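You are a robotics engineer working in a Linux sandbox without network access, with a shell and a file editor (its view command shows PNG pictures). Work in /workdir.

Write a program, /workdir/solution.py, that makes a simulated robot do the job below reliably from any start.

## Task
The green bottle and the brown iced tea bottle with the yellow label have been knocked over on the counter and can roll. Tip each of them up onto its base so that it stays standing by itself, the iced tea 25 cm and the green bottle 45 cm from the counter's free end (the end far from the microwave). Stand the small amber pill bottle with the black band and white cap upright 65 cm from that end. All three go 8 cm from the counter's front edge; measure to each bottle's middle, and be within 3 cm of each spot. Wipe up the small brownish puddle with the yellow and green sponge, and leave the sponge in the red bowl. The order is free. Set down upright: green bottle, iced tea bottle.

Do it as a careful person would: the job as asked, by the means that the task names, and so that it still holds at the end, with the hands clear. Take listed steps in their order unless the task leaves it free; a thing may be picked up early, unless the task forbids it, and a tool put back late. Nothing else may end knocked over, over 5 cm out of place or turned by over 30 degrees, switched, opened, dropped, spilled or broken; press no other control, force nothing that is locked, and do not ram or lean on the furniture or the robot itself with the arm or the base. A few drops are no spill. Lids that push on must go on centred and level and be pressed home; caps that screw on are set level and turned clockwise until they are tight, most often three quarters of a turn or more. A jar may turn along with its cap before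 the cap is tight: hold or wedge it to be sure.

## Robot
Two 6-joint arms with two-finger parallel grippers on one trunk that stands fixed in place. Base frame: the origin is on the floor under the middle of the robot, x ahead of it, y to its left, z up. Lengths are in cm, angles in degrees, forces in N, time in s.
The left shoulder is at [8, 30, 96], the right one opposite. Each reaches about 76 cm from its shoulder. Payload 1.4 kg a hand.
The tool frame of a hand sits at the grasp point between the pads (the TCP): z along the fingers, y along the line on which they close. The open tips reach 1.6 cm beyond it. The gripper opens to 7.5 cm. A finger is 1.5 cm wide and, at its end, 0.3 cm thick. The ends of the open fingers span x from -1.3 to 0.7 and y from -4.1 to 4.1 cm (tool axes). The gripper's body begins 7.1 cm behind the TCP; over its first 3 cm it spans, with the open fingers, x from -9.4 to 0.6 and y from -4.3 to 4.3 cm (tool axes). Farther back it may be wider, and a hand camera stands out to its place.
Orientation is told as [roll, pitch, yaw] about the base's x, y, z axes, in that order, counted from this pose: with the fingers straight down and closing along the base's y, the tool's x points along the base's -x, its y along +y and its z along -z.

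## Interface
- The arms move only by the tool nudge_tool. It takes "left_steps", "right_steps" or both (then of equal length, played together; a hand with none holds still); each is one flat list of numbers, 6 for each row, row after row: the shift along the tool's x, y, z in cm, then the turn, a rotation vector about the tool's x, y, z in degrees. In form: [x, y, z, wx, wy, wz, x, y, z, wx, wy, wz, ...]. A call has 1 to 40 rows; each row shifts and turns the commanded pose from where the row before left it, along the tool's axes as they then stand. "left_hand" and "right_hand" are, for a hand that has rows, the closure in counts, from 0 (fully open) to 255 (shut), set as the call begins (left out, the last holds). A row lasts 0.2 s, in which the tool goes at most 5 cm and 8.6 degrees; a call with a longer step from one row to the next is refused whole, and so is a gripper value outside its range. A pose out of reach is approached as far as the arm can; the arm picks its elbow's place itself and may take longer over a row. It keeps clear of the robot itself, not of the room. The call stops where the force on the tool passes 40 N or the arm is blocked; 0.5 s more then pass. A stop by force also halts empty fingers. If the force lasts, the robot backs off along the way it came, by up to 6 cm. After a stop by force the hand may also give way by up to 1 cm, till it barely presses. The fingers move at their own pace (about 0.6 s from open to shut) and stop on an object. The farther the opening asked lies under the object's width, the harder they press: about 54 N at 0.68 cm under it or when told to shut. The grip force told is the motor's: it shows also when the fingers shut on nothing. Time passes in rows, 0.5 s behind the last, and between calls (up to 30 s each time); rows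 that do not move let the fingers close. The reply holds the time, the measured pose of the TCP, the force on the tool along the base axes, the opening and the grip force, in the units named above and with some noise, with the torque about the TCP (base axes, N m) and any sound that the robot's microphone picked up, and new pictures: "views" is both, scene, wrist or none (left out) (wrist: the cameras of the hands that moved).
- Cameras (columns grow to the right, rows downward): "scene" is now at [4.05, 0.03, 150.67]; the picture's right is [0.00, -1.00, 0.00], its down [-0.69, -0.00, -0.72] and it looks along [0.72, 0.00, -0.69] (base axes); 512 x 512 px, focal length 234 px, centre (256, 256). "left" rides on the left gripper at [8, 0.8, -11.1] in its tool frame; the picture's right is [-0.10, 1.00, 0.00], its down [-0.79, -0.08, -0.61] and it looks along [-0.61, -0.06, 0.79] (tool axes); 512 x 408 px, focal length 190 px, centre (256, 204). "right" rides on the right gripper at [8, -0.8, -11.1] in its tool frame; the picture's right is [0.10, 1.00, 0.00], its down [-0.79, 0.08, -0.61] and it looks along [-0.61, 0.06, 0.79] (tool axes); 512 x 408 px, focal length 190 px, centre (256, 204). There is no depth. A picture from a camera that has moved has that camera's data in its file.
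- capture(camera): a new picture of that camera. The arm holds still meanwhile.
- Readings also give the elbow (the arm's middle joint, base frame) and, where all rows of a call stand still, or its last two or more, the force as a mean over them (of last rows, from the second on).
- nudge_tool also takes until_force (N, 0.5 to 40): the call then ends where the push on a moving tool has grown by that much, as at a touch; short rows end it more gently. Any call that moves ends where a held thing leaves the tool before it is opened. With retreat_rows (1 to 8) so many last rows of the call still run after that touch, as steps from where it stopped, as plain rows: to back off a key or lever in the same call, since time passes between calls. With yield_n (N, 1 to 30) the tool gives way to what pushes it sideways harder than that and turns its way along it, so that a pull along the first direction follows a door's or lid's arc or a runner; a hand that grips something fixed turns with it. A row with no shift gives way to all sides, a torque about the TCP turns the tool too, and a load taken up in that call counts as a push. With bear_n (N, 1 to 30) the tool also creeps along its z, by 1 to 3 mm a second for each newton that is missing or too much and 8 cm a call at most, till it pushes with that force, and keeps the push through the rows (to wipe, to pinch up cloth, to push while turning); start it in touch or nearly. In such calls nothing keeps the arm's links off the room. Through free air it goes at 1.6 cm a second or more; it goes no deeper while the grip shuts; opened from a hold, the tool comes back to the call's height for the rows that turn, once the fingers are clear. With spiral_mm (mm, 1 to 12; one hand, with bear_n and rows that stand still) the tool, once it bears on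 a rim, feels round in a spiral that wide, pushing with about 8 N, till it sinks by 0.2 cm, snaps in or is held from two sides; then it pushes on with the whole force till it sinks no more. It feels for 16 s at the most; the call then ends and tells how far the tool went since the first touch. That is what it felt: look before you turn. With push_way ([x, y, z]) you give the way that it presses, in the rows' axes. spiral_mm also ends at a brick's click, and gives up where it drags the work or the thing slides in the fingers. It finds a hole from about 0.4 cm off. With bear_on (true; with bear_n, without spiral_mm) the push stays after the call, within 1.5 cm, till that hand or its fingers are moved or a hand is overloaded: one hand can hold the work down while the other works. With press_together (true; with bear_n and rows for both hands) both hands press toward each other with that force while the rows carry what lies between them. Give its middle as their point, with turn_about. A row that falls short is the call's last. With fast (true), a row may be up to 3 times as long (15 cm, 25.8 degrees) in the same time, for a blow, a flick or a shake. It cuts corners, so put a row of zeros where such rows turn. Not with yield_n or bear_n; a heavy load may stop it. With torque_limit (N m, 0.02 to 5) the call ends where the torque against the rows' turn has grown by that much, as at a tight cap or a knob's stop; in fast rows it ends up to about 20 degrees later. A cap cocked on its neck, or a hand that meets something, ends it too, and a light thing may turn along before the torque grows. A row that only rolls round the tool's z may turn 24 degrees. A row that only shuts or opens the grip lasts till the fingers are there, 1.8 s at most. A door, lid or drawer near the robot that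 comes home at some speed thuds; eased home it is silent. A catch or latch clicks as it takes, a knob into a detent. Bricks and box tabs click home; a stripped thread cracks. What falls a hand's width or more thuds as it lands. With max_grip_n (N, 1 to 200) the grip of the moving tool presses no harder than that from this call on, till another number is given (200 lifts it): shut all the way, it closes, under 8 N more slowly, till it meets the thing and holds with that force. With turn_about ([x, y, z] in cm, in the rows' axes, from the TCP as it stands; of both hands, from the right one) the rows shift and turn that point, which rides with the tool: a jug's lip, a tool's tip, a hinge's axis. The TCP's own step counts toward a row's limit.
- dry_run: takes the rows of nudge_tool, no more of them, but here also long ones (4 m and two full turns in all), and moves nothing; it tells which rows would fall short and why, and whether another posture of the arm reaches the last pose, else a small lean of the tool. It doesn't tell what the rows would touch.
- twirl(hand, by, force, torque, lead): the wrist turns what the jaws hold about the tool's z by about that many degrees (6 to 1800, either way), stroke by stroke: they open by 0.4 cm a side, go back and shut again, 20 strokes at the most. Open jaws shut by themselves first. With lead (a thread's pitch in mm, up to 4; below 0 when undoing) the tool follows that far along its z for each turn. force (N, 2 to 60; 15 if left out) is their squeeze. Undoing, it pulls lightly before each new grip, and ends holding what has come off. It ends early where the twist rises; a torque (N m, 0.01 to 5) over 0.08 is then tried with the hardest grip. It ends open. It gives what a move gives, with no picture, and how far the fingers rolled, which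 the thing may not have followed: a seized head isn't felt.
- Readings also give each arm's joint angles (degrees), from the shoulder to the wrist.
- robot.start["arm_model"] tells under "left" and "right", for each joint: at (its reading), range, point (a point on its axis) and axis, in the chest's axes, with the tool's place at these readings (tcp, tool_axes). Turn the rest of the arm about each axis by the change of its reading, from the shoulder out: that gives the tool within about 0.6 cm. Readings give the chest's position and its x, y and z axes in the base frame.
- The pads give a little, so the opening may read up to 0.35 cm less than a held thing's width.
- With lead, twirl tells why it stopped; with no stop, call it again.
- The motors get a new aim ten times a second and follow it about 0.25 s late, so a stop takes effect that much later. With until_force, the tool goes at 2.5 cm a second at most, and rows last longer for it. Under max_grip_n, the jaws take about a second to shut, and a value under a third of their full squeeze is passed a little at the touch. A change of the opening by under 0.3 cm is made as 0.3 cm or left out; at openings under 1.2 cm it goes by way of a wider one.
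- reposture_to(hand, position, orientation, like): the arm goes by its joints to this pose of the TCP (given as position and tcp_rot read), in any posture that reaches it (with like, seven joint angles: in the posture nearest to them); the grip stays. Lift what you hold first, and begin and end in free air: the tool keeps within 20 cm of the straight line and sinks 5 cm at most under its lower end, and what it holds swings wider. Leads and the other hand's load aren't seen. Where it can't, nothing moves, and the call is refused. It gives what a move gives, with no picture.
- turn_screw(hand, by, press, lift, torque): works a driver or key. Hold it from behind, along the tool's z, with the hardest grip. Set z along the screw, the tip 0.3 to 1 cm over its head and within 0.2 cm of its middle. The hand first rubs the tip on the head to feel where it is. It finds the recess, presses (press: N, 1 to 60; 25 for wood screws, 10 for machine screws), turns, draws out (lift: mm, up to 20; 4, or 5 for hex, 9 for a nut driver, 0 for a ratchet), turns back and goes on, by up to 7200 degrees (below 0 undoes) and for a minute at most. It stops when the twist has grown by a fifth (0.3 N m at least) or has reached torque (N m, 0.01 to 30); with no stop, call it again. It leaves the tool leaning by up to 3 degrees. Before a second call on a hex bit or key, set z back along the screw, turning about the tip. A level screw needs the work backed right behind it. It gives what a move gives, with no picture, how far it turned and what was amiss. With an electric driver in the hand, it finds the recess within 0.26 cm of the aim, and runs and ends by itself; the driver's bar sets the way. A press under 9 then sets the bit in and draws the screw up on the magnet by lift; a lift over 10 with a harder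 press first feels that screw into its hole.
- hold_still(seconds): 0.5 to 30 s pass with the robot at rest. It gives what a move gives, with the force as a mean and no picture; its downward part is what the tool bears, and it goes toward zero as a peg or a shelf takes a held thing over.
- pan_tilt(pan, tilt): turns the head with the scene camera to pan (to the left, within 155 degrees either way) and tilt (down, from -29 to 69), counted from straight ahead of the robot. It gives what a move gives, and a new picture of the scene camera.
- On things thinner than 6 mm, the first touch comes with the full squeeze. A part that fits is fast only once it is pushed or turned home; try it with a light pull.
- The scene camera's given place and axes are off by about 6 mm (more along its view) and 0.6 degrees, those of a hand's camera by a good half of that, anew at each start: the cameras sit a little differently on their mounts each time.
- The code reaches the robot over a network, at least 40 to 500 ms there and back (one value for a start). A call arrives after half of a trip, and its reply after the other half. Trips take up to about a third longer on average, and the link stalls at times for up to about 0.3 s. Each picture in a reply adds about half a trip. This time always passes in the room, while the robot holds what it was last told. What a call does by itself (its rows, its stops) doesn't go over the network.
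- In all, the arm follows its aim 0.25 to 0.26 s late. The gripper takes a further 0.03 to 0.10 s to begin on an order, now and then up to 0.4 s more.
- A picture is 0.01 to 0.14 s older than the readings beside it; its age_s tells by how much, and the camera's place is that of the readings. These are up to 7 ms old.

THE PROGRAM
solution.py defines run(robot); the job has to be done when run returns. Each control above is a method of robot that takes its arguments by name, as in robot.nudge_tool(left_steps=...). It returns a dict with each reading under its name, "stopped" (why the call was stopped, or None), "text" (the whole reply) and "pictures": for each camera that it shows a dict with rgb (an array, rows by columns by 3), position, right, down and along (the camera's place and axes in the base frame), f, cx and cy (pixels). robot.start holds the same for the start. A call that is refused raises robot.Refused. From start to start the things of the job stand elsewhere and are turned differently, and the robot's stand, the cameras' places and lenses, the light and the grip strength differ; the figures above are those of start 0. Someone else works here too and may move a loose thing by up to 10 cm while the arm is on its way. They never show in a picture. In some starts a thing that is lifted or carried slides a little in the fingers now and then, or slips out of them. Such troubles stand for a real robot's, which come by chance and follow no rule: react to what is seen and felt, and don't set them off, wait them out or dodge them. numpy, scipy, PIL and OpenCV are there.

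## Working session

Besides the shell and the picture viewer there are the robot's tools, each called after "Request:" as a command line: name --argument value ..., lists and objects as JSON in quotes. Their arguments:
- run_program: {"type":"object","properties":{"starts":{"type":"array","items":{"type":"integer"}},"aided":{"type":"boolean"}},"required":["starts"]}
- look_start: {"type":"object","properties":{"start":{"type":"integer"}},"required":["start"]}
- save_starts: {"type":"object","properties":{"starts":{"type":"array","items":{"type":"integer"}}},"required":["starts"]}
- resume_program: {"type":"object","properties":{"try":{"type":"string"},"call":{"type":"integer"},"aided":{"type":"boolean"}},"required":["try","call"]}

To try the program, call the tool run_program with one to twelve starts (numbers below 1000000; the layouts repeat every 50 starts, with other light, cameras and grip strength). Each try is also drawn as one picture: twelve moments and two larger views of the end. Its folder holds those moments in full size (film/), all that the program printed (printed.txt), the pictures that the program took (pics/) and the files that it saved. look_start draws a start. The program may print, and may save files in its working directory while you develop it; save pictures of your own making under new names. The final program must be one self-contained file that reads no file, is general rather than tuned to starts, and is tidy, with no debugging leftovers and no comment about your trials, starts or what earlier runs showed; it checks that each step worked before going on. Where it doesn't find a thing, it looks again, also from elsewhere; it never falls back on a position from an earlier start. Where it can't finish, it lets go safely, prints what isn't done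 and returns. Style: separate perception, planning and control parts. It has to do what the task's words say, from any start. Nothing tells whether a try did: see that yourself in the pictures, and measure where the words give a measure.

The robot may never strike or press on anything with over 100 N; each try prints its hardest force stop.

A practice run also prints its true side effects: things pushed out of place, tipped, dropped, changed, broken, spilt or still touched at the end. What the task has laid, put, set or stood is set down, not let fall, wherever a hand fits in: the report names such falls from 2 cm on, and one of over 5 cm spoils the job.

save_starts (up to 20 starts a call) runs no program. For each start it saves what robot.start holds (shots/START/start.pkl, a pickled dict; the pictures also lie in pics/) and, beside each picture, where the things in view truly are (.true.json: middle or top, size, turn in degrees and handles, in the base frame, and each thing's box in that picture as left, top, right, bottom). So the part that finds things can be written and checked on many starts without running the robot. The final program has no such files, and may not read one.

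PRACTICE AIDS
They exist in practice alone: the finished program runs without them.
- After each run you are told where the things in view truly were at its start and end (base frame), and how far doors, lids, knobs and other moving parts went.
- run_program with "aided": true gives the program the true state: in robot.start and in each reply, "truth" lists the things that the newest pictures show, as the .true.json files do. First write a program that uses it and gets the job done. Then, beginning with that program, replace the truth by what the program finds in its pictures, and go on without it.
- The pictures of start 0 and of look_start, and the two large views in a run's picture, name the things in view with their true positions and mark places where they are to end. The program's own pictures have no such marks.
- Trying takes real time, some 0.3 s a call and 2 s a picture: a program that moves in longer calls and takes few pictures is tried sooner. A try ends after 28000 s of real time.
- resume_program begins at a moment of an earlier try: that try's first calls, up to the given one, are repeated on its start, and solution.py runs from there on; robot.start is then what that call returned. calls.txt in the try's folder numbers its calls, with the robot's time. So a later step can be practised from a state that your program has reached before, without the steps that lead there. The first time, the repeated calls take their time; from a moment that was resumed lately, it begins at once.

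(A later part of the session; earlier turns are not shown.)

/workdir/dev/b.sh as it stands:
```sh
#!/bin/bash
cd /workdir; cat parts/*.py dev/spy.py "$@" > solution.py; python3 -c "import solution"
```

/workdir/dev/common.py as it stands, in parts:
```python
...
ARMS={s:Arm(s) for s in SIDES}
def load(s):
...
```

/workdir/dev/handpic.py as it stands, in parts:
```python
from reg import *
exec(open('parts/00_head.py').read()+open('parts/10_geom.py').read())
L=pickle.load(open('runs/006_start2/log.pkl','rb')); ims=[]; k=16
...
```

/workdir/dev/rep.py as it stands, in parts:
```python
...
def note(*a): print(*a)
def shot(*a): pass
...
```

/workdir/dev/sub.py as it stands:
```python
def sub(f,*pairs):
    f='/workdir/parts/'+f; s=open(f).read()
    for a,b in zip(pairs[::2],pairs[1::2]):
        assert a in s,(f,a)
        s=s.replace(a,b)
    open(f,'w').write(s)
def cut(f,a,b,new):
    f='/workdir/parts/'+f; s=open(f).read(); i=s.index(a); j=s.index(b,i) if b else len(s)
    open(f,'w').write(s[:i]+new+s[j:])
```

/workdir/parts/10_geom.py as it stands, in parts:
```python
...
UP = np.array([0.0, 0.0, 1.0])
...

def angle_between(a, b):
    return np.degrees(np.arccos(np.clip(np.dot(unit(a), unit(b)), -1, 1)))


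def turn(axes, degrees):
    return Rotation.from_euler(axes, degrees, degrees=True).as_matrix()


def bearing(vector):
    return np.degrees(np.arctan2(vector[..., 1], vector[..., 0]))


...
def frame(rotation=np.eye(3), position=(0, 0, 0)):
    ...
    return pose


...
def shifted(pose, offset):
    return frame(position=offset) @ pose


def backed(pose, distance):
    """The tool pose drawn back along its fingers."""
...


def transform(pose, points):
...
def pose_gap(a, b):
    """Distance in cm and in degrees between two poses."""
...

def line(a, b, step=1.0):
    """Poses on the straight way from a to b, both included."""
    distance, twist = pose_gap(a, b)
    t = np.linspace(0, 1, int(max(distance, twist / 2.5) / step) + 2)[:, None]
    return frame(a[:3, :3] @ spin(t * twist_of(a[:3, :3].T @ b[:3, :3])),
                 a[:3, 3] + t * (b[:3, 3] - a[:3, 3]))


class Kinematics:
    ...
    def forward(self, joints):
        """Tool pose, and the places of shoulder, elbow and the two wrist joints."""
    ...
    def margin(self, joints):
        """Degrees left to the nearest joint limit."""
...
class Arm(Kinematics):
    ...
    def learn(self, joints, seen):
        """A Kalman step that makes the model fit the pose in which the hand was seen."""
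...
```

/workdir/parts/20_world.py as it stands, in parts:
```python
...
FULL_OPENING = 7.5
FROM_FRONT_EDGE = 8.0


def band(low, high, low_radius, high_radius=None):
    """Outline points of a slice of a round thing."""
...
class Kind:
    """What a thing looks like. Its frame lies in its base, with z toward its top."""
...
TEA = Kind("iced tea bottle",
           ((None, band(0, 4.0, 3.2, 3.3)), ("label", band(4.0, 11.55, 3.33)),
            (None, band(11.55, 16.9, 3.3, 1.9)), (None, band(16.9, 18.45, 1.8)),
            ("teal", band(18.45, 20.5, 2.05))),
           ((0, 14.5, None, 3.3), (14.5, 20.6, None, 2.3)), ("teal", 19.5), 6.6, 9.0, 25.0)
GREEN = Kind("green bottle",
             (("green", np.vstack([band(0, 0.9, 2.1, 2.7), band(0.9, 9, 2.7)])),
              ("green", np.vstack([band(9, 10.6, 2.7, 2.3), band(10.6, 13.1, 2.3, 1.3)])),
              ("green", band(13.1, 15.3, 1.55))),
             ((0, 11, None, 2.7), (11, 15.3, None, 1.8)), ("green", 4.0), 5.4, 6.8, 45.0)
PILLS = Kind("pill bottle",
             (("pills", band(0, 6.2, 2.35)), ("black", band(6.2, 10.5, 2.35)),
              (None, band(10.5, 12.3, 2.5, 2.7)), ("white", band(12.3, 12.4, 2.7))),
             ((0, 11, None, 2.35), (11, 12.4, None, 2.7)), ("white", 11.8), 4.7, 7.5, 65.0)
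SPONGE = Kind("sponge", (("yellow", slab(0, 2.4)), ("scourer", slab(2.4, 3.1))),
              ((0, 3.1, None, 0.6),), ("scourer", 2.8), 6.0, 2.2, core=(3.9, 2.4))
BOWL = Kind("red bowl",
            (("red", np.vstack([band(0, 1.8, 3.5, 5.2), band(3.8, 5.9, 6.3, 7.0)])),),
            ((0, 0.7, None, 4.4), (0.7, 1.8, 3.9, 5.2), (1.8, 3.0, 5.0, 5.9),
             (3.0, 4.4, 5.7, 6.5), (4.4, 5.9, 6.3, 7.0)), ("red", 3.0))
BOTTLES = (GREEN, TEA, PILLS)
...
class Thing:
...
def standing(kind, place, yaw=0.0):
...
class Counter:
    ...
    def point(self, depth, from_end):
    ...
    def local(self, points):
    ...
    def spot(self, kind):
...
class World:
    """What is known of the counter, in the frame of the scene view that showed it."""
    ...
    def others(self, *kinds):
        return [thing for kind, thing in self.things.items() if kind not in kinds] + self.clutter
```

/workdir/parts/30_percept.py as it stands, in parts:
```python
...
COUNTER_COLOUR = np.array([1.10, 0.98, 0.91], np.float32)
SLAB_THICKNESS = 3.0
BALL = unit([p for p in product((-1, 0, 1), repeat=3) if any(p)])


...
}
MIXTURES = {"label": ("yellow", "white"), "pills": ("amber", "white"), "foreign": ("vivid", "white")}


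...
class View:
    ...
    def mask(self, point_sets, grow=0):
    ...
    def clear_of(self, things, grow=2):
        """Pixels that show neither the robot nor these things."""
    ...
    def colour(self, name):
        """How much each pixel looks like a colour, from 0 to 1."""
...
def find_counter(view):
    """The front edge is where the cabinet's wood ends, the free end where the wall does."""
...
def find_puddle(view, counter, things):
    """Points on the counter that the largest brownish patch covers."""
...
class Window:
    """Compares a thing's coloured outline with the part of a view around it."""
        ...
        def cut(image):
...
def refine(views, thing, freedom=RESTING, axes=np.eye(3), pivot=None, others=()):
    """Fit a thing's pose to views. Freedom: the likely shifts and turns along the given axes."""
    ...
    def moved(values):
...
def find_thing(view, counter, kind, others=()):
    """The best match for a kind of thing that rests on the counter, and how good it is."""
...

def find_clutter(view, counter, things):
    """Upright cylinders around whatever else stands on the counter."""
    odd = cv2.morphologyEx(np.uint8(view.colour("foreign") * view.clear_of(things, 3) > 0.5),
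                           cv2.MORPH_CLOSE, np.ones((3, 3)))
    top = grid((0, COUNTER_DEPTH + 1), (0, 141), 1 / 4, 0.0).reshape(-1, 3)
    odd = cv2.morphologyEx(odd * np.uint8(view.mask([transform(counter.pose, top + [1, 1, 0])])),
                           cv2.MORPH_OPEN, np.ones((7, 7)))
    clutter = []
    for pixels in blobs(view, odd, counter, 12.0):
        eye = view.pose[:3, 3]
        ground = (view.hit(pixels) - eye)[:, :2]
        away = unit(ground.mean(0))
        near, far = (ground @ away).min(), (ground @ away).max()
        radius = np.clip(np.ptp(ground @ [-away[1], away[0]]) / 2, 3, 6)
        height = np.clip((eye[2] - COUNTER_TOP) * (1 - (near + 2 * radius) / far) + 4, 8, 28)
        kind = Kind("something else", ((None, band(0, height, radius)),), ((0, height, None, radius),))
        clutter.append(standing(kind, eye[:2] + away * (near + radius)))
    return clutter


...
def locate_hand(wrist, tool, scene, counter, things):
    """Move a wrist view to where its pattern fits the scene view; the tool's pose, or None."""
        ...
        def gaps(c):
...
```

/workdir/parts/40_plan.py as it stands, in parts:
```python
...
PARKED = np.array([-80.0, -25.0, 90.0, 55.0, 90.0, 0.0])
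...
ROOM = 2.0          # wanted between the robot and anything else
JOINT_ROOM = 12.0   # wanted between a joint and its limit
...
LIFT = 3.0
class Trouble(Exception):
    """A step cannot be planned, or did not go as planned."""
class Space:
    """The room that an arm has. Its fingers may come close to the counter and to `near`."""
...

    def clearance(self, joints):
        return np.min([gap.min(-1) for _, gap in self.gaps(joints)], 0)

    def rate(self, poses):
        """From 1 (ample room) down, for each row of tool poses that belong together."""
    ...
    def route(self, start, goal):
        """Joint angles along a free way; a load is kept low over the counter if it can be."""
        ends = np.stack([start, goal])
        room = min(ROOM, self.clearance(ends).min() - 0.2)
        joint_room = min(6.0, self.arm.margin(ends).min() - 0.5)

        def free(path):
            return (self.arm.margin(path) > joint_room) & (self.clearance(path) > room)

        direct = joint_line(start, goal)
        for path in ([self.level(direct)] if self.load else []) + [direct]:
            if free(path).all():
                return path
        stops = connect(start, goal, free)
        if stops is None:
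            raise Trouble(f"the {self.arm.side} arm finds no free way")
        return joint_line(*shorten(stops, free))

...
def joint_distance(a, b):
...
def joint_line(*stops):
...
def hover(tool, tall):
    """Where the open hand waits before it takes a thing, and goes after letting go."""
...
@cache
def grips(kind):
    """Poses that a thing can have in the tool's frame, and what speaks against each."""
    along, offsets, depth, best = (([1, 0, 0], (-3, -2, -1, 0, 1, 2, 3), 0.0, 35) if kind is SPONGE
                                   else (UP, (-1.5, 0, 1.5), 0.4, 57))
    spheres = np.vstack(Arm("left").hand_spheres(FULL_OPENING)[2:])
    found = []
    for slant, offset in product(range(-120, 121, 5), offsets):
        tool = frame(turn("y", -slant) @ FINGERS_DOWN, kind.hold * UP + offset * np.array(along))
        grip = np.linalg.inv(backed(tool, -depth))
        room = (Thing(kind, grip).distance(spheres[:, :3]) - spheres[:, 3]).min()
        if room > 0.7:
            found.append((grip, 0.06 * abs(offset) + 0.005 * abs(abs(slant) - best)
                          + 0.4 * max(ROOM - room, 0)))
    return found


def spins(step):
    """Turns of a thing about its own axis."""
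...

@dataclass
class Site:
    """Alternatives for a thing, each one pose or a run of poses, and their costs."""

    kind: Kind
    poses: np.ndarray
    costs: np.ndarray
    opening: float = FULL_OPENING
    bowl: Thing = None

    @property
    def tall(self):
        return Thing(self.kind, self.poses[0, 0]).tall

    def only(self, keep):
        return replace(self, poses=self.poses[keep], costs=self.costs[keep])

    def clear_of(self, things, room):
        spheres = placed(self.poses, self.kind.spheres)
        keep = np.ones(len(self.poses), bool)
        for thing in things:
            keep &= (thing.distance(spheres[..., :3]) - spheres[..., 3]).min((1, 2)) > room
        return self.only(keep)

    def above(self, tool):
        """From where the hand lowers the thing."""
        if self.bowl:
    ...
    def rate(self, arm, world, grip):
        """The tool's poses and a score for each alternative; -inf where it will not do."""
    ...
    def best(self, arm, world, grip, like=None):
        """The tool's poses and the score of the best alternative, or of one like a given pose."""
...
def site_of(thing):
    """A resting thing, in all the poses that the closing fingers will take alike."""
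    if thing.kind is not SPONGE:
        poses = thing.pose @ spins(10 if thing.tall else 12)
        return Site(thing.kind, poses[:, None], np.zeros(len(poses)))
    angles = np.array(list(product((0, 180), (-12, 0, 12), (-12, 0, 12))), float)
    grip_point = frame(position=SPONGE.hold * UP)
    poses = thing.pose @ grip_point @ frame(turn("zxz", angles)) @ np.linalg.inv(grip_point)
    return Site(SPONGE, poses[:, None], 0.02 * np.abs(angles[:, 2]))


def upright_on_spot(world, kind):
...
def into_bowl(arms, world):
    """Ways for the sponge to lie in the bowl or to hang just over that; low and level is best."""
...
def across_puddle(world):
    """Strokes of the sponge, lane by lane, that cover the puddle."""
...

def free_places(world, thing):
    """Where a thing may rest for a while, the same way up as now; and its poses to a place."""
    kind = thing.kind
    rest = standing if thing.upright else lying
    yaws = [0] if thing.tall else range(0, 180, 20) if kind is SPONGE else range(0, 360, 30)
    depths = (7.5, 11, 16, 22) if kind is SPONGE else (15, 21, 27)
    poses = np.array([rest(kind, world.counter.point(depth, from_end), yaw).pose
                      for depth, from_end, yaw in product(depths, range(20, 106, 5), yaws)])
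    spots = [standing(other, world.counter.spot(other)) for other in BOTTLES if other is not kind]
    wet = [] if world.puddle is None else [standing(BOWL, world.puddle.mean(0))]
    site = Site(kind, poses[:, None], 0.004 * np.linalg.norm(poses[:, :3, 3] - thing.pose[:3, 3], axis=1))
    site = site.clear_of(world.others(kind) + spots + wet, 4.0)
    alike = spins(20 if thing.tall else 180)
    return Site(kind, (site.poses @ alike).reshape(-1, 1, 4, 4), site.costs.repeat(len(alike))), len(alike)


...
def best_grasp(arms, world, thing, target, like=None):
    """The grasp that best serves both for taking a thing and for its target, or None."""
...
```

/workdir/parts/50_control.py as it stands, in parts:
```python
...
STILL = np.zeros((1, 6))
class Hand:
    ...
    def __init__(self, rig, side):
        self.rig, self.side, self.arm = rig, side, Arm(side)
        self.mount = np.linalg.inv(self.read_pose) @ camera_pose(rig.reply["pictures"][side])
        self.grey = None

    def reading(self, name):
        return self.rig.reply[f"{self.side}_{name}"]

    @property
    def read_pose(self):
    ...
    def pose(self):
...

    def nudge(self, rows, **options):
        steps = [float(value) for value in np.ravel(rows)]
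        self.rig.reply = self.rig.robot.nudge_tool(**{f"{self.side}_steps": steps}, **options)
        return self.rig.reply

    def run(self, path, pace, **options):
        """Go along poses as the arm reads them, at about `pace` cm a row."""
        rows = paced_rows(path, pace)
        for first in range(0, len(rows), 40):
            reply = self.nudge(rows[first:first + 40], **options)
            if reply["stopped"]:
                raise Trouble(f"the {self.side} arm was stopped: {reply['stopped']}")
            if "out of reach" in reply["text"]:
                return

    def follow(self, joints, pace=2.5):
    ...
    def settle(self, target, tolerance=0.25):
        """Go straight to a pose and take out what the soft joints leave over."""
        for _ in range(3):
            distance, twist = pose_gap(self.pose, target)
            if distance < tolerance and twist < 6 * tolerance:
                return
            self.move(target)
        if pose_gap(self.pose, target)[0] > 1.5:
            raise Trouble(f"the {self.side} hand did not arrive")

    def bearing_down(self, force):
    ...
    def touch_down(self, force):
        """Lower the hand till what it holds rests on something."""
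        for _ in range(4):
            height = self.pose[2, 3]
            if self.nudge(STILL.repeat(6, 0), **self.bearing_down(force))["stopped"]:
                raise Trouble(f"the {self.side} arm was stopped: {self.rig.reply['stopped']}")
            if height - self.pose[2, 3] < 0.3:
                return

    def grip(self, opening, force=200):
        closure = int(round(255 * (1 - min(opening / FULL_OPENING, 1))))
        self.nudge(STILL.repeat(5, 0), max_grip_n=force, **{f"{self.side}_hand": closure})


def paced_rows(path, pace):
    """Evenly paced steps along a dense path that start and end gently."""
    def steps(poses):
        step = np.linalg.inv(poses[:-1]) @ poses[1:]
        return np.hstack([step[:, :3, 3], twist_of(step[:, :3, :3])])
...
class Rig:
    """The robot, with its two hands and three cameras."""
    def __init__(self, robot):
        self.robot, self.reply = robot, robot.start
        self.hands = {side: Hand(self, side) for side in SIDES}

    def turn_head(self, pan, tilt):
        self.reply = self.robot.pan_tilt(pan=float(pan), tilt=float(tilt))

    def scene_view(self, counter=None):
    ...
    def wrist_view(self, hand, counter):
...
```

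```bash
cd /workdir; export OMP_NUM_THREADS=1
cat > /tmp/e2.py <<'EOF'
import sys; sys.path.insert(0,'/workdir/dev')
from sub import *
sub('20_world.py','''if kind not in kinds] + self.clutter
''','''if kind not in kinds] + self.clutter

    def on_spot(self, kind):
        bottle = self.things.get(kind)
        return bool(bottle) and bottle.upright and level_distance(
            bottle.middle, self.counter.spot(kind)) < SPOT_TOLERANCE

    @property
    def sponge_in_bowl(self):
        sponge, bowl = self.things.get(SPONGE), self.things.get(BOWL)
        return bool(sponge and bowl) and level_distance(sponge.middle, bowl.middle) < 4
''','FROM_FRONT_EDGE = 8.0\n','FROM_FRONT_EDGE = 8.0\nSPOT_TOLERANCE = 2.0\n')
sub('10_geom.py','def angle_between(a, b):','''def level_distance(a, b):
    return np.linalg.norm((a - b)[..., :2], axis=-1)


def angle_between(a, b):''',
'def line(a, b, step=1.0):','''def close(a, b, distance, twist):
    return np.all(np.less(pose_gap(a, b), (distance, twist)))


def line(a, b, step=1.0):''')
sub('30_percept.py','''MIXTURES = {"label": ("yellow", "white"), "pills": ("amber", "white"), "foreign": ("vivid", "white")}''',
'''MIXTURES = {"label": ("yellow", "white"), "pills": ("amber", "white"),
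            "sponge": ("yellow", "scourer"), "foreign": ("vivid", "white")}''',
'SLAB_THICKNESS = 3.0\n','SLAB_THICKNESS = 3.0\nGOOD_MATCH = 0.5\n',
'def find_clutter(view','''def find_things(view, counter, known):
    """The known things and the others that a view shows; a better match has first claim to a place."""
    things = dict(known)
    for _ in range(2):
        fits = [find_thing(view, counter, kind, list(things.values()))
                for kind in KINDS if kind not in things]
        for thing, match in sorted(fits, key=lambda fit: -fit[1]):
            note("found", thing and thing.kind.name, match, thing and counter.local(thing.middle), thing and thing.axis)
            if match > GOOD_MATCH and all(other.distance(thing.middle) > 0 for other in things.values()):
                things[thing.kind] = thing
        if BOWL in things and holds_sponge(view, things[BOWL]):
            things[SPONGE] = Thing(SPONGE, shifted(things[BOWL].pose, 2 * UP))
    return things


def holds_sponge(view, bowl):
    mouth = view.mask([transform(bowl.pose, band(4.0, BOWL.height, 5.0))]) * view.free
    note("sponge share", (mouth * view.colour("sponge")).sum() / (mouth.sum() + 1))
    return (mouth * view.colour("sponge")).sum() > 0.2 * mouth.sum() + 10


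def is_gone(view, thing, others):
    """Whether a view shows the place of a thing, but not the thing."""
    shape = view.mask([transform(thing.pose, thing.kind.outline)])
    in_sight = (shape * view.clear_of(others)).sum() > 0.7 * shape.sum() + 50
    return in_sight and Window(view, thing, others=others).match(thing.pose) < 0.6 * GOOD_MATCH


def find_again(views, thing, others):
    """Where a resting thing is now, near its last place or else anywhere; or None."""
    thing, matches = refine(views, thing, np.array([2.0, 2.0, 0.2, 0, 0, 15.0]), others=others)
    note("again", thing.kind.name, np.array(matches))
    if matches[0] < GOOD_MATCH:
        fits = [find_thing(view, view.counter, thing.kind, others) for view in views]
        fits = [refine(views, found, others=others) for found, _ in fits if found] + [(thing, matches)]
        thing, matches = max(fits, key=lambda fit: sum(fit[1]))
        note("searched", thing.kind.name, np.array(matches))
    return thing if max(matches) > GOOD_MATCH else None


def find_in_hand(views, tool, load):
    """How a load lies in the tool's frame now; it can slide and turn between the pads."""
    def fit(swing):
        guess = load.moved(tool @ frame(turn("y", swing)))
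        return refine(views, guess, np.array([1.2, 0.2, 1.2, 2.0, 10.0, 2.0]), tool[:3, :3], tool[:3, 3])

    fits = [fit(0)]
    if max(fits[0][1]) < GOOD_MATCH:
        fits += [fit(swing) for swing in (-50, -25, 25, 50)]
    thing, matches = max(fits, key=lambda fit: sum(fit[1]))
    note("in hand", len(fits), np.array(matches), pose_gap(thing.pose, tool @ load.pose), thing.middle, thing.axis)
    return thing.moved(np.linalg.inv(tool)) if max(matches) > 0.6 * GOOD_MATCH else load


def find_clutter(view''')
sub('40_plan.py','''    def clearance(self, joints):
        return np.min([gap.min(-1) for _, gap in self.gaps(joints)], 0)
''','''    def clearances(self, joints):
        return np.stack([gap.min(-1) for _, gap in self.gaps(joints)], -1)
''','room = min(ROOM, self.clearance(ends).min() - 0.2)','room = np.minimum(ROOM, self.clearances(ends).min(0) - 0.2)',
'(self.clearance(path) > room)','(self.clearances(path) > room).all(-1)',
'product((0, 180), (-12, 0, 12), (-12, 0, 12))','product((0, 180), (-12, 0, 12), (-18, -9, 0, 9, 18))')
cut('40_plan.py','def free_places(','@dataclass\nclass Grasp','''def free_places(world, thing, upright):
    """Where a thing may rest for a while, and how many poses belong to each place."""
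    kind, tall = thing.kind, upright and thing.kind in BOTTLES
    rest = standing if upright else lying
    yaws = [0] if tall else range(0, 180, 20) if kind is SPONGE else range(0, 360, 30)
    depths = (7.5, 11, 16, 22) if kind is SPONGE else (15, 21, 27)
    poses = np.array([rest(kind, world.counter.point(depth, from_end), yaw).pose
                      for depth, from_end, yaw in product(depths, range(20, 106, 5), yaws)])
    spots = [standing(other, world.counter.spot(other)) for other in BOTTLES if other is not kind]
    wet = [] if world.puddle is None else [standing(BOWL, world.puddle.mean(0))]
    site = Site(kind, poses[:, None], 0.004 * level_distance(poses[:, :3, 3], thing.middle))
    site = site.clear_of(world.others(kind) + spots + wet, 4.0)
    alike = spins(20 if tall else 180)
    return Site(kind, (site.poses @ alike).reshape(-1, 1, 4, 4), site.costs.repeat(len(alike))), len(alike)


def stopover(arms, world, thing, target):
    """Free places, the best of which let a thing be taken anew and brought to a target."""
    site, alike = free_places(world, thing, thing.upright)
    onward = np.full(len(site.poses), -1.0)
    for arm, (grip, cost) in product(arms, grips(thing.kind)):
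        score = target.best(arm, world, grip)[1] - cost
        if len(onward) and np.isfinite(score):
            onward = np.maximum(onward, site.rate(arm, world, grip)[1] + score + 2)
    onward = onward.reshape(-1, alike).max(1).repeat(alike)
    return replace(site, costs=site.costs + np.max(onward, initial=0) - onward)


def target_of(arms, world, kind):
    """Where a thing has to go next."""
    if kind in BOTTLES:
        return upright_on_spot(world, kind)
    return into_bowl(arms, world) if world.puddle is None else across_puddle(world)


def open_tasks(world):
    """The things that still have to be handled, and why."""
    tasks = {kind: f"the {kind.name} does not stand on its spot"
             for kind in BOTTLES if not world.on_spot(kind)}
    if world.puddle is not None:
        tasks[SPONGE] = "the puddle is not wiped up, and the sponge is not put away"
    elif not world.sponge_in_bowl:
        tasks[SPONGE] = "the sponge is not in the bowl"
    return tasks


''')
open('/workdir/parts/40_plan.py','a').write('''

def next_move(arms, world, kinds):
    """A kind of thing, a grasp, and a stopover if no thing can go straight to its target."""
    for direct, kind in product((True, False), kinds):
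        if kind not in world.things or (kind is SPONGE and BOWL not in world.things):
            continue
        thing, target = world.things[kind], target_of(arms, world, kind)
        detour = None if direct else stopover(arms, world, thing, target)
        grasp = best_grasp(arms, world, thing, detour or target)
        if grasp:
            return kind, grasp, detour
    return None
''')
sub('50_control.py','        self.grey = None\n','        self.grey = self.load = None\n',
'''    def nudge(self, rows''','''    @property
    def held(self):
        return [self.load.moved(self.pose)] if self.load else []

    def holds(self, kind):
        least = 2.0 if kind is SPONGE else kind.width - 1.0
        return least < self.width < kind.width + 0.8

    def nudge(self, rows''',
'''            if reply["stopped"]:
                raise Trouble(f"the {self.side} arm was stopped: {reply['stopped']}")
''','',
'''        return self.rig.reply

    def run(''','''        if self.load and not self.holds(self.load.kind):
            raise Trouble(f"the {self.load.kind.name} has slipped from the fingers")
        if self.rig.reply["stopped"]:
            raise Trouble(f"the {self.side} arm was stopped: {self.rig.reply['stopped']}")
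        return self.rig.reply

    def run(''',
'''            reply = self.nudge(rows[first:first + 40], **options)
            if "out of reach" in reply["text"]:''','''            if "out of reach" in self.nudge(rows[first:first + 40], **options)["text"]:''',
'''        for _ in range(3):
            distance, twist = pose_gap(self.pose, target)
            if distance < tolerance and twist < 6 * tolerance:
                return
            self.move(target)
        if pose_gap(self.pose, target)[0] > 1.5:
            raise Trouble(f"the {self.side} hand did not arrive")
''','''        for _ in range(4):
            if close(self.pose, target, tolerance, 6 * tolerance):
                return
            self.move(target)
        if not close(self.pose, target, 1.5, 10):
            raise Trouble(f"the {self.side} hand did not arrive")

    def rise(self, height):
        """Go straight up, however much the arm sags or was bearing down."""
        goal = self.pose[2, 3] + height
        for _ in range(8):
            if self.pose[2, 3] > goal - 0.7:
                return
            self.move(shifted(self.pose, (goal - self.pose[2, 3]) * UP))
        raise Trouble(f"the {self.side} hand does not come up")
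''','''            if self.nudge(STILL.repeat(6, 0), **self.bearing_down(force))["stopped"]:
                raise Trouble(f"the {self.side} arm was stopped: {self.rig.reply['stopped']}")
''','''            self.nudge(STILL.repeat(6, 0), **self.bearing_down(force))
''')
EOF
python3 /tmp/e2.py
cat > parts/60_job.py <<'EOF'

# ======================================================================================
# The job
# ======================================================================================

GRIP_FORCE = {TEA: 45, GREEN: 40, PILLS: 30, SPONGE: 12}
HEAD_TILT = 45.0
LOOKOUT = np.array([0.0, 0.0, 50.0, 80.0, 90.0, 0.0])
MOST_MOVES = 16


class Job:
    """Looks, handles one thing, takes the arms away and looks again, until nothing is left."""

    def __init__(self, robot):
        self.rig = Rig(robot)
        self.hands = self.rig.hands
        self.arms = [hand.arm for hand in self.hands.values()]
        self.troubles = (Trouble, robot.Refused)
        self.world, self.pan, self.puddle_seen = None, None, False

    # ---- looking ---------------------------------------------------------------------------

    def face_counter(self):
        """Turn the head so that it sees the counter's corner and the stretch in use."""
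        for _ in range(2):
            for turned in (0, -15, 15, -35, 35):
                self.rig.turn_head((self.pan or 0) + turned, HEAD_TILT)
                counter = find_counter(self.rig.scene_view())
                if counter:
                    break
            else:
                raise Trouble("the counter's edges are not in sight")
            if self.pan is not None:
                return counter
            self.pan = bearing(counter.point(40, 55))

    def survey(self):
        """Find everything anew; what is missing is sought from other points of view."""
        counter = self.face_counter()
        world = self.world = World(self.rig.scene_view(counter), counter, {}, [])
        note("counter", counter.pose[:3, 3], self.pan)
        for view in self.points_of_view():
            world.things = find_things(view, counter, world.things)
            if view is world.view:
                world.clutter = find_clutter(view, counter, world.others())
            if world.puddle is None:
                world.puddle = find_puddle(view, counter, world.others())
            self.puddle_seen |= world.puddle is not None
            shot(view, world.others())
            note("puddle", None if world.puddle is None else (len(world.puddle) / 9, *counter.local(world.puddle.mean(0))))
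            if len(world.things) == len(KINDS) and self.puddle_seen:
                return

    def points_of_view(self):
        """The scene view; then views with the head turned; then each hand's from above."""
        yield self.world.view
        pan = self.rig.pan
        for turned in (-30, 30):
            self.rig.turn_head(pan + turned, HEAD_TILT)
            view = self.rig.scene_view(self.world.counter)
            self.rig.turn_head(pan, HEAD_TILT)
            yield view
        for hand in self.hands.values():
            self.travel(hand, LOOKOUT)
            view, _ = self.look(hand)
            self.travel(hand, PARKED)
            yield view

    def look(self, hand):
        """A wrist view and a scene view; the first also tells where the hand really is."""
        world = self.world
        hand.nudge(STILL, views="both")
        wrist = self.rig.wrist_view(hand, world.counter)
        tool = locate_hand(wrist, hand.pose, world.view, world.counter, world.others() + hand.held)
        note("look", hand.side, hand.joints, None if tool is None else pose_gap(tool, hand.pose))
        if tool is not None:
            hand.arm.learn(hand.joints, tool)
        wrist.pose = hand.pose @ hand.mount
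        return wrist, self.rig.scene_view(world.counter)

    def update(self, hand, watched=None):
        """Place the load, a watched thing, and whatever else is seen to have been moved."""
        wrist, scene = self.look(hand)
        if hand.load:
            hand.load = find_in_hand([wrist, scene], hand.pose, hand.load)
        for kind, thing in self.world.things.items():
            others = self.world.others(kind) + hand.held
            if kind is watched:
                thing = find_again([wrist, scene], thing, others)
            elif not self.world.sponge_in_bowl and is_gone(scene, thing, others):
                thing = find_again([scene, wrist], thing, others)
            if thing is None:
                raise Trouble(f"the {kind.name} is no longer where it was")
            if thing is not self.world.things[kind]: note("  moved", kind.name, thing.middle - self.world.things[kind].middle, angle_between(thing.axis, self.world.things[kind].axis))
            self.world.things[kind] = thing
        shot(wrist, self.world.others() + hand.held)
        shot(scene, self.world.others() + hand.held)

    # ---- handling --------------------------------------------------------------------------

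    def travel(self, hand, joints):
        space = Space(hand.arm, self.world.counter, self.world.others(), (), hand.width, hand.load)
        hand.follow(space.route(hand.joints, joints), 1.5 if hand.load else 2.5)

    def take(self, hand, kind, grasp, target):
        """Grip a thing so that it can go to its target, and lift it."""
        for _ in range(6):
            waiting = hover(grasp.tool, self.world.things[kind].tall)
            note("grasp", kind.name, hand.side, grasp.score, grasp.tool[:3, 3], grasp.tool[:3, 2])
            if close(hand.pose, waiting, 2.5, 8):
                hand.settle(waiting)
            else:
                self.travel(hand, hand.arm.joints(waiting))
            self.update(hand, kind)
            thing = self.world.things[kind]
            grasp = best_grasp([hand.arm], self.world, thing, target, grasp)
            if grasp is None:
                raise Trouble(f"the {hand.side} hand cannot take the {kind.name} where it is now")
            if close(hand.pose, hover(grasp.tool, thing.tall), 0.7, 4):
                break
        else:
            raise Trouble(f"the {hand.side} hand does not come to rest over the {kind.name}")
        hand.settle(hover(grasp.tool, thing.tall))
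        hand.move(grasp.tool)
        hand.settle(grasp.tool)
        hand.grip(0, GRIP_FORCE[kind])
        note("gripped", hand.width, hand.pose[:3, 3] - grasp.tool[:3, 3])
        if not hand.holds(kind):
            raise Trouble(f"the fingers have missed the {kind.name}")
        del self.world.things[kind]
        hand.load = Thing(kind, grasp.grip)
        hand.rise(LIFT)
        self.update(hand)

    def carry(self, hand, target):
        """Bring the load just over a target, given as a function; the tool's poses there."""
        like = None
        for _ in range(6):
            site = target()
            tools, score = site.best(hand.arm, self.world, hand.load.pose, like)
            if not np.isfinite(score):
                raise Trouble(f"the {hand.load.kind.name} cannot get to its place in this grip")
            note("carry", score, tools[0][:3, 3], tools[0][:3, 2])
            if like is not None and close(hand.pose, site.above(tools[0]), 2.5, 8):
                hand.settle(site.above(tools[0]), 0.4)
                return site, tools
            like = tools[0]
            self.travel(hand, hand.arm.joints(site.above(like)))
            self.update(hand, site.bowl and BOWL)
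        raise Trouble(f"the {hand.load.kind.name} does not come to rest over its place")

    def put(self, hand, target):
        """Set the load down, let go, and draw the hand back."""
        for _ in range(3):
            site, (tool,) = self.carry(hand, target)
            if site.bowl:
                hand.settle(tool, 0.4)
                break
            hand.settle(shifted(tool, UP), 0.4)
            hand.touch_down(4)
            note("down", hand.pose[:3, 3] - tool[:3, 3], hand.width)
            self.update(hand)
            if not site.tall or angle_between(hand.held[0].axis, UP) < 7:
                break
            hand.rise(LIFT)
        (thing,), hand.load = hand.held, None
        self.world.things[thing.kind] = thing
        hand.grip(site.opening)
        hand.move(site.above(hand.pose) if site.bowl else hover(hand.pose, thing.tall))

    def wipe(self, hand):
        _, tools = self.carry(hand, lambda: across_puddle(self.world))
        hand.settle(shifted(tools[0], UP), 0.4)
        hand.touch_down(4)
        note("down", hand.pose[:3, 3] - tools[0][:3, 3], hand.width)
        tools[:, 2, 3] = hand.pose[2, 3]
        hand.move(*tools[1:], pace=1.5, **hand.bearing_down(4))
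        note("wiped", hand.pose[:3, 3] - tools[-1][:3, 3], hand.width)
        hand.rise(LIFT + 1)
        self.update(hand)

    def handle(self, kind, grasp, detour):
        """Bring a thing to its target or to a stopover. After wiping, the sponge is laid aside,
        so that the counter can be checked and the sponge be gripped anew for the bowl."""
        hand, world = self.hands[grasp.arm.side], self.world
        self.take(hand, kind, grasp, detour or target_of(self.arms, world, kind))
        if not detour and kind is SPONGE and world.puddle is not None:
            self.wipe(hand)
            detour = stopover(self.arms, world, hand.held[0], into_bowl(self.arms, world))
        self.put(hand, lambda: detour or target_of(self.arms, world, kind))
        self.travel(hand, PARKED)
        hand.grip(FULL_OPENING)

    # ---- when something has gone wrong -------------------------------------------------------

    def set_aside(self, hand):
        """Put the load on a free place, standing if that can be done."""
        thing = hand.held[0]
        for upright in (True, False) if thing.kind in BOTTLES else (True,):
            site, _ = free_places(self.world, thing, upright)
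            if np.isfinite(site.best(hand.arm, self.world, hand.load.pose)[1]):
                return self.put(hand, lambda: site)
        raise Trouble(f"there is no free place for the {thing.kind.name}")

    def let_go(self, hand):
        """Open the hand where it is, with any load lowered first, and back off."""
        if hand.load and hand.holds(hand.load.kind):
            hand.touch_down(4)
        self.world.clutter += [dropped(thing) for thing in hand.held]
        hand.load = None
        hand.grip(FULL_OPENING)
        hand.move(way_out(hand.arm, self.world, hand.pose))

    def clear_away(self, hand):
        """Get a hand empty and parked, by the gentlest way that works."""
        for attempt in range(4):
            try:
                if attempt == 0 and hand.load and hand.holds(hand.load.kind):
                    self.set_aside(hand)
                elif joint_distance(hand.joints, PARKED) > 10:
                    self.let_go(hand)
                self.travel(hand, PARKED)
                return hand.grip(FULL_OPENING)
            except self.troubles as trouble:
                print(f"While clearing away: {trouble}")

    # ---- the whole ---------------------------------------------------------------------------

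    def work(self):
        for hand in self.hands.values():
            hand.follow(joint_line(hand.joints, PARKED))
        self.survey()
        failures = dict.fromkeys(KINDS, 0)
        for _ in range(MOST_MOVES):
            move = next_move(self.arms, self.world, sorted(open_tasks(self.world), key=failures.get))
            if move is None:
                return
            try:
                self.handle(*move)
            except self.troubles as trouble:
                print(f"Starting over with the {move[0].name}: {trouble}")
                failures[move[0]] += 1
                self.clear_away(self.hands[move[1].arm.side])
            self.survey()

    def report(self):
        undone = list(open_tasks(self.world).values()) if self.world else ["the whole job"]
        if self.world and not self.puddle_seen:
            undone.append("no puddle was found, so none was wiped up")
        print("Not done: " + "; ".join(undone) if undone else "The job is done.")


def run(robot):
    job = Job(robot)
    try:
        job.work()
    except job.troubles as trouble:
        print(f"Stopping: {trouble}")
        for hand in job.hands.values() if job.world else ():
            job.clear_away(hand)
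    job.report()
EOF
cat > /tmp/e3.py <<'EOF'
import sys; sys.path.insert(0,'/workdir/dev')
from sub import *
sub('50_control.py','self.robot, self.reply = robot, robot.start','self.robot, self.reply, self.pan = robot, robot.start, None',
'        self.reply = self.robot.pan_tilt(pan=float(pan), tilt=float(tilt))','        self.reply, self.pan = self.robot.pan_tilt(pan=float(pan), tilt=float(tilt)), pan')
sub('40_plan.py','''@cache
def grips''','''def way_out(arm, world, tool):
    """The pose to which an open hand best backs off from whatever lies between its fingers."""
    ways = np.array([line(tool, shifted(backed(tool, back), rise * UP), 0.01)[::60][-8:]
                     for back, rise in product((4, 7), (3, 6, 9))])
    return ways[0, -1]


@cache
def grips''')
cut('40_plan.py','def way_out(','@cache\ndef grips','''def way_out(arm, world, tool):
    """The pose to which an open hand best backs off from whatever lies between its fingers."""
    ends = np.array([shifted(backed(tool, back), rise * UP) for back, rise in product((7, 4, 1), (5, 8, 2))])
    joints = arm.joints(ends)
    room = Space(arm, world.counter, world.others()).clearances(joints).min(-1)
    rating = np.minimum(arm.margin(joints) / JOINT_ROOM, np.nan_to_num(room) / ROOM)
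    return ends[np.minimum(rating, 0.5).argmax()]


''')
sub('20_world.py','''@dataclass
class Counter:''','''def cylinder(place, radius, height):
    """Something that only has to be kept clear of."""
    return standing(Kind("obstacle", ((None, band(0, height, radius)),), ((0, height, None, radius),)), place)


@dataclass
class Counter:''')
sub('30_percept.py','''        kind = Kind("something else", ((None, band(0, height, radius)),), ((0, height, None, radius),))
        clutter.append(standing(kind, eye[:2] + away * (near + radius)))''','''        clutter.append(cylinder(eye[:2] + away * (near + radius), radius, height))''')
sub('40_plan.py','[standing(BOWL, world.puddle.mean(0))]','[cylinder(world.puddle.mean(0), 7, 3)]')
sub('60_job.py','''        self.world.clutter += [dropped(thing) for thing in hand.held]
''','''        for thing in hand.held:
            self.world.clutter += [cylinder(thing.middle, 12, thing.kind.width),
                                   cylinder(thing.middle, 3, thing.kind.height * thing.tall + 1)]
''','self.world, thing, target, grasp)','self.world, thing, target, grasp.tool)')
EOF
python3 /tmp/e3.py; sed -i '1i def note(*a): pass\ndef shot(*a): pass' dev/common.py; dev/b.sh
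cd dev; python3 - <<'EOF'
from common import *
a=ARMS['left']
for q in ([0,0,50,80,90,0],[0,-10,60,88,90,0],[0,10,40,85,90,0],[0,20,40,85,90,0],[0,0,70,85,90,0]):
    T=a.forward(np.array(q,float))[0]; print(q,T[:3,3],'z',T[:3,2],'cam',T[:3,:3]@[8,.8,-11.1]+T[:3,3],T[:3,:3]@[-.61,-.06,.79])
EOF
```

```text
[0, 0, 50, 80, 90, 0] [ 38.49  30.   123.93] z [ 0.77  0.   -0.64] cam [ 24.85  30.8  124.93] [ 1.   -0.06 -0.04]
[0, -10, 60, 88, 90, 0] [ 31.14  30.   121.54] z [ 0.67  0.   -0.74] cam [ 17.76  30.8  124.44] [ 0.98 -0.06 -0.18]
[0, 10, 40, 85, 90, 0] [ 41.38  30.   122.24] z [ 0.71  0.   -0.71] cam [ 27.87  30.8  124.43] [ 0.99 -0.06 -0.13]
[0, 20, 40, 85, 90, 0] [ 45.43  30.   116.05] z [ 0.57  0.   -0.82] cam [ 32.51  30.8  120.55] [ 0.95 -0.06 -0.3 ]
[0, 0, 70, 85, 90, 0] [ 35.14  30.   112.78] z [ 0.42  0.   -0.91] cam [ 23.2   30.8  119.46] [ 0.89 -0.06 -0.46]
```

```bash
cd /workdir/dev; python3 - <<'EOF'
from common import *
a=ARMS['left']
for q in ([0,-5,55,82,90,70],[0,-5,55,82,90,-70],[0,0,55,82,90,60],[0,0,55,82,90,-60]):
    T=a.forward(np.array(q,float))[0]; print(q,T[:3,3],'z',T[:3,2],'cam',T[:3,:3]@[8,.8,-11.1]+T[:3,3],T[:3,:3]@[-.61,-.06,.79])
EOF
```

```text
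[0, -5, 55, 82, 90, 70] [ 37.46  25.87 125.45] z [ 0.74  0.   -0.67] cam [ 26.88  18.62 130.28] [ 0.76  0.55 -0.33]
[0, -5, 55, 82, 90, -70] [ 37.46  34.13 125.45] z [ 0.74  0.   -0.67] cam [ 27.88  41.93 131.4 ] [ 0.69 -0.59 -0.42]
[0, 0, 55, 82, 90, 60] [ 39.41  26.19 122.29] z [ 0.68  0.   -0.73] cam [ 28.4   19.66 127.21] [ 0.8   0.5  -0.33]
[0, 0, 55, 82, 90, -60] [ 39.41  33.81 122.29] z [ 0.68  0.   -0.73] cam [ 29.42  41.14 128.16] [ 0.72 -0.56 -0.41]
```

```bash
cd /workdir; sed -i 's/LOOKOUT = np.array(.*/LOOKOUT = np.array([0.0, -5.0, 55.0, 80.0, 90.0, -60.0])/' parts/60_job.py; dev/b.sh
```

```text
(no output)
```

Request:
run_program --starts '[1]' --aided true

```text
start 1: the program ran to its end; ended at 572 s after 215 calls; force stops 0; side effects: none; picture: runs/009_start1/film.png
truly, at the start (base frame, cm): pill bottle middle [57.5, 25.0, 98.6], turned 0.0 degrees; counter top top [68.5, 17.0, 92.5], turned 0.0 degrees; green bottle middle [54.7, -3.4, 95.2], turned -88.0 degrees; iced tea bottle middle [44.2, -22.1, 95.8], turned -87.0 degrees; sponge middle [40.6, 46.6, 94.1]; red bowl middle [78.4, 27.1, 95.5], turned 109.0 degrees; pill bottle cap middle [57.5, 25.0, 104.4], turned 0.0 degrees; lid middle [34.5, -22.6, 95.8], turned -87.0 degrees; green bottle cap middle [47.6, -3.4, 95.2], turned -88.0 degrees; second counter drawer middle [55.3, 43.0, 77.3], slid to 0.0 (shut 0.0, open 40.0)
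truly, at the end (base frame, cm): pill bottle middle [41.9, 15.0, 98.6], turned -10.0 degrees; counter top top [68.5, 17.0, 92.5], turned 0.0 degrees; green bottle middle [41.6, -4.7, 99.9], turned 150.0 degrees; iced tea bottle middle [40.6, -23.4, 102.6], turned 117.0 degrees; sponge middle [75.5, 27.4, 96.7]; red bowl middle [76.3, 27.4, 95.5], turned 112.0 degrees
truly, parts that move: second counter drawer slides from 0 (shut) to 400 (open) mm: 0 at the start, 0 to 0 on the way, 0 at the end; top counter drawer slides from 0 (shut) to 400 (open) mm: 0 at the start, 0 to 0 on the way, 0 at the end
.19 98.61] [ 0.91 -0.05 -0.4 ]
[179] look left [ 0.9 54.9 33.3 26.3 86.4  0.6] [0.09 0.22]
[179] in hand 5 [0.64 0.3 ] [ 3.16 27.8 ] [ 73.78  27.25 104.72] [ 0.46 -0.03  0.89]
[179] again red bowl [0.56 0.67]
[179]   moved red bowl [ 0.38 -0.03 -0.04] 0.00
Starting over with the sponge: the sponge cannot get to its place in this grip
While clearing away: there is no free place for the sponge
[188] counter [ 33.57 -49.86  92.5 ] 4.22
[188] found green bottle 0.88 [20.77 46.45  2.7 ] [-1.   -0.03  0.  ]
[188] found iced tea bottle 0.79 [ 7.39 26.34 10.3 ] [0. 0. 1.]
[188] found pill bottle 0.78 [ 8.6  64.78  6.2 ] [0. 0. 1.]
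[188] found red bowl 0.50 [42.76 76.86  2.95] [0. 0. 1.]
[188] found sponge 0.30 [23.77 46.5   1.55] [0. 0. 1.]
[188] found red bowl 0.50 [42.76 76.86  2.95] [0. 0. 1.]
[188] found None 0.00 None None
[188] puddle None
[190] found red bowl 0.52 [42.29 76.72  2.95] [0. 0. 1.]
[190] found None 0.00 None None
[190] sponge share 0.26
[190] sponge share 0.26
[190] puddle None
[190] grasp green bottle right 1.88 [55.15 -3.24 94.92] [ 0.71  0.02 -0.71]
[192] look right [ 32.9  38.3  51.   52.2 110.6  23.6] [0.22 0.36]
[192] again green bottle [0.94 0.94]
[192]   moved green bottle [ 0.32 -0.07 -0.  ] 0.72
[196] gripped 5.30 [ 0.15 -0.12 -0.18]
[199] look right [ 31.7  42.5  53.1  48.5 109.7  23. ] [0.24 0.62]
[199] in hand 1 [0.98 0.58] [0.14 0.46] [53.73 -3.7  98.14] [-1.   -0.03  0.05]
[199] carry 0.91 [41.61 -4.91 99.09] [ 0.65 -0.29 -0.7 ]
[202] look right [  53.3   25.6   83.5   62.5  131.4 -105.9] [0.46 0.76]
[202] in hand 1 [0.98 0.  ] [0.13 0.35] [ 41.34  -4.02 101.76] [ 0.02 -0.01  1.  ]
[202] carry 0.88 [41.69 -4.92 99.05] [ 0.65 -0.29 -0.7 ]
[206] down [ 0.05 -0.16 -0.31] 5.26
[207] look right [  53.1   23.3   92.9   52.9  133.9 -108. ] [0.14 0.3 ]
[207] in hand 1 [0.98 0.17] [0.05 0.72] [41.26 -4.92 99.82] [-0.02  0.01  1.  ]
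[213] counter [ 33.55 -49.87  92.5 ] 4.22
[213] found green bottle 0.97 [ 8.06 45.09  7.65] [0. 0. 1.]
[213] found iced tea bottle 0.79 [ 7.41 26.32 10.3 ] [0. 0. 1.]
[213] found pill bottle 0.78 [ 8.63 64.78  6.2 ] [0. 0. 1.]
[213] found red bowl 0.49 [42.55 76.81  2.95] [0. 0. 1.]
[213] found sponge 0.36 [10.36 44.76  1.55] [0. 0. 1.]
[213] found red bowl 0.49 [42.55 76.81  2.95] [0. 0. 1.]
[213] found None 0.00 None None
[213] puddle None
[215] found red bowl 0.51 [42.3  76.72  2.95] [0. 0. 1.]
[215] found None 0.00 None None
[215] sponge share 0.25
[215] sponge share 0.25
[215] puddle None
The job is done.
```

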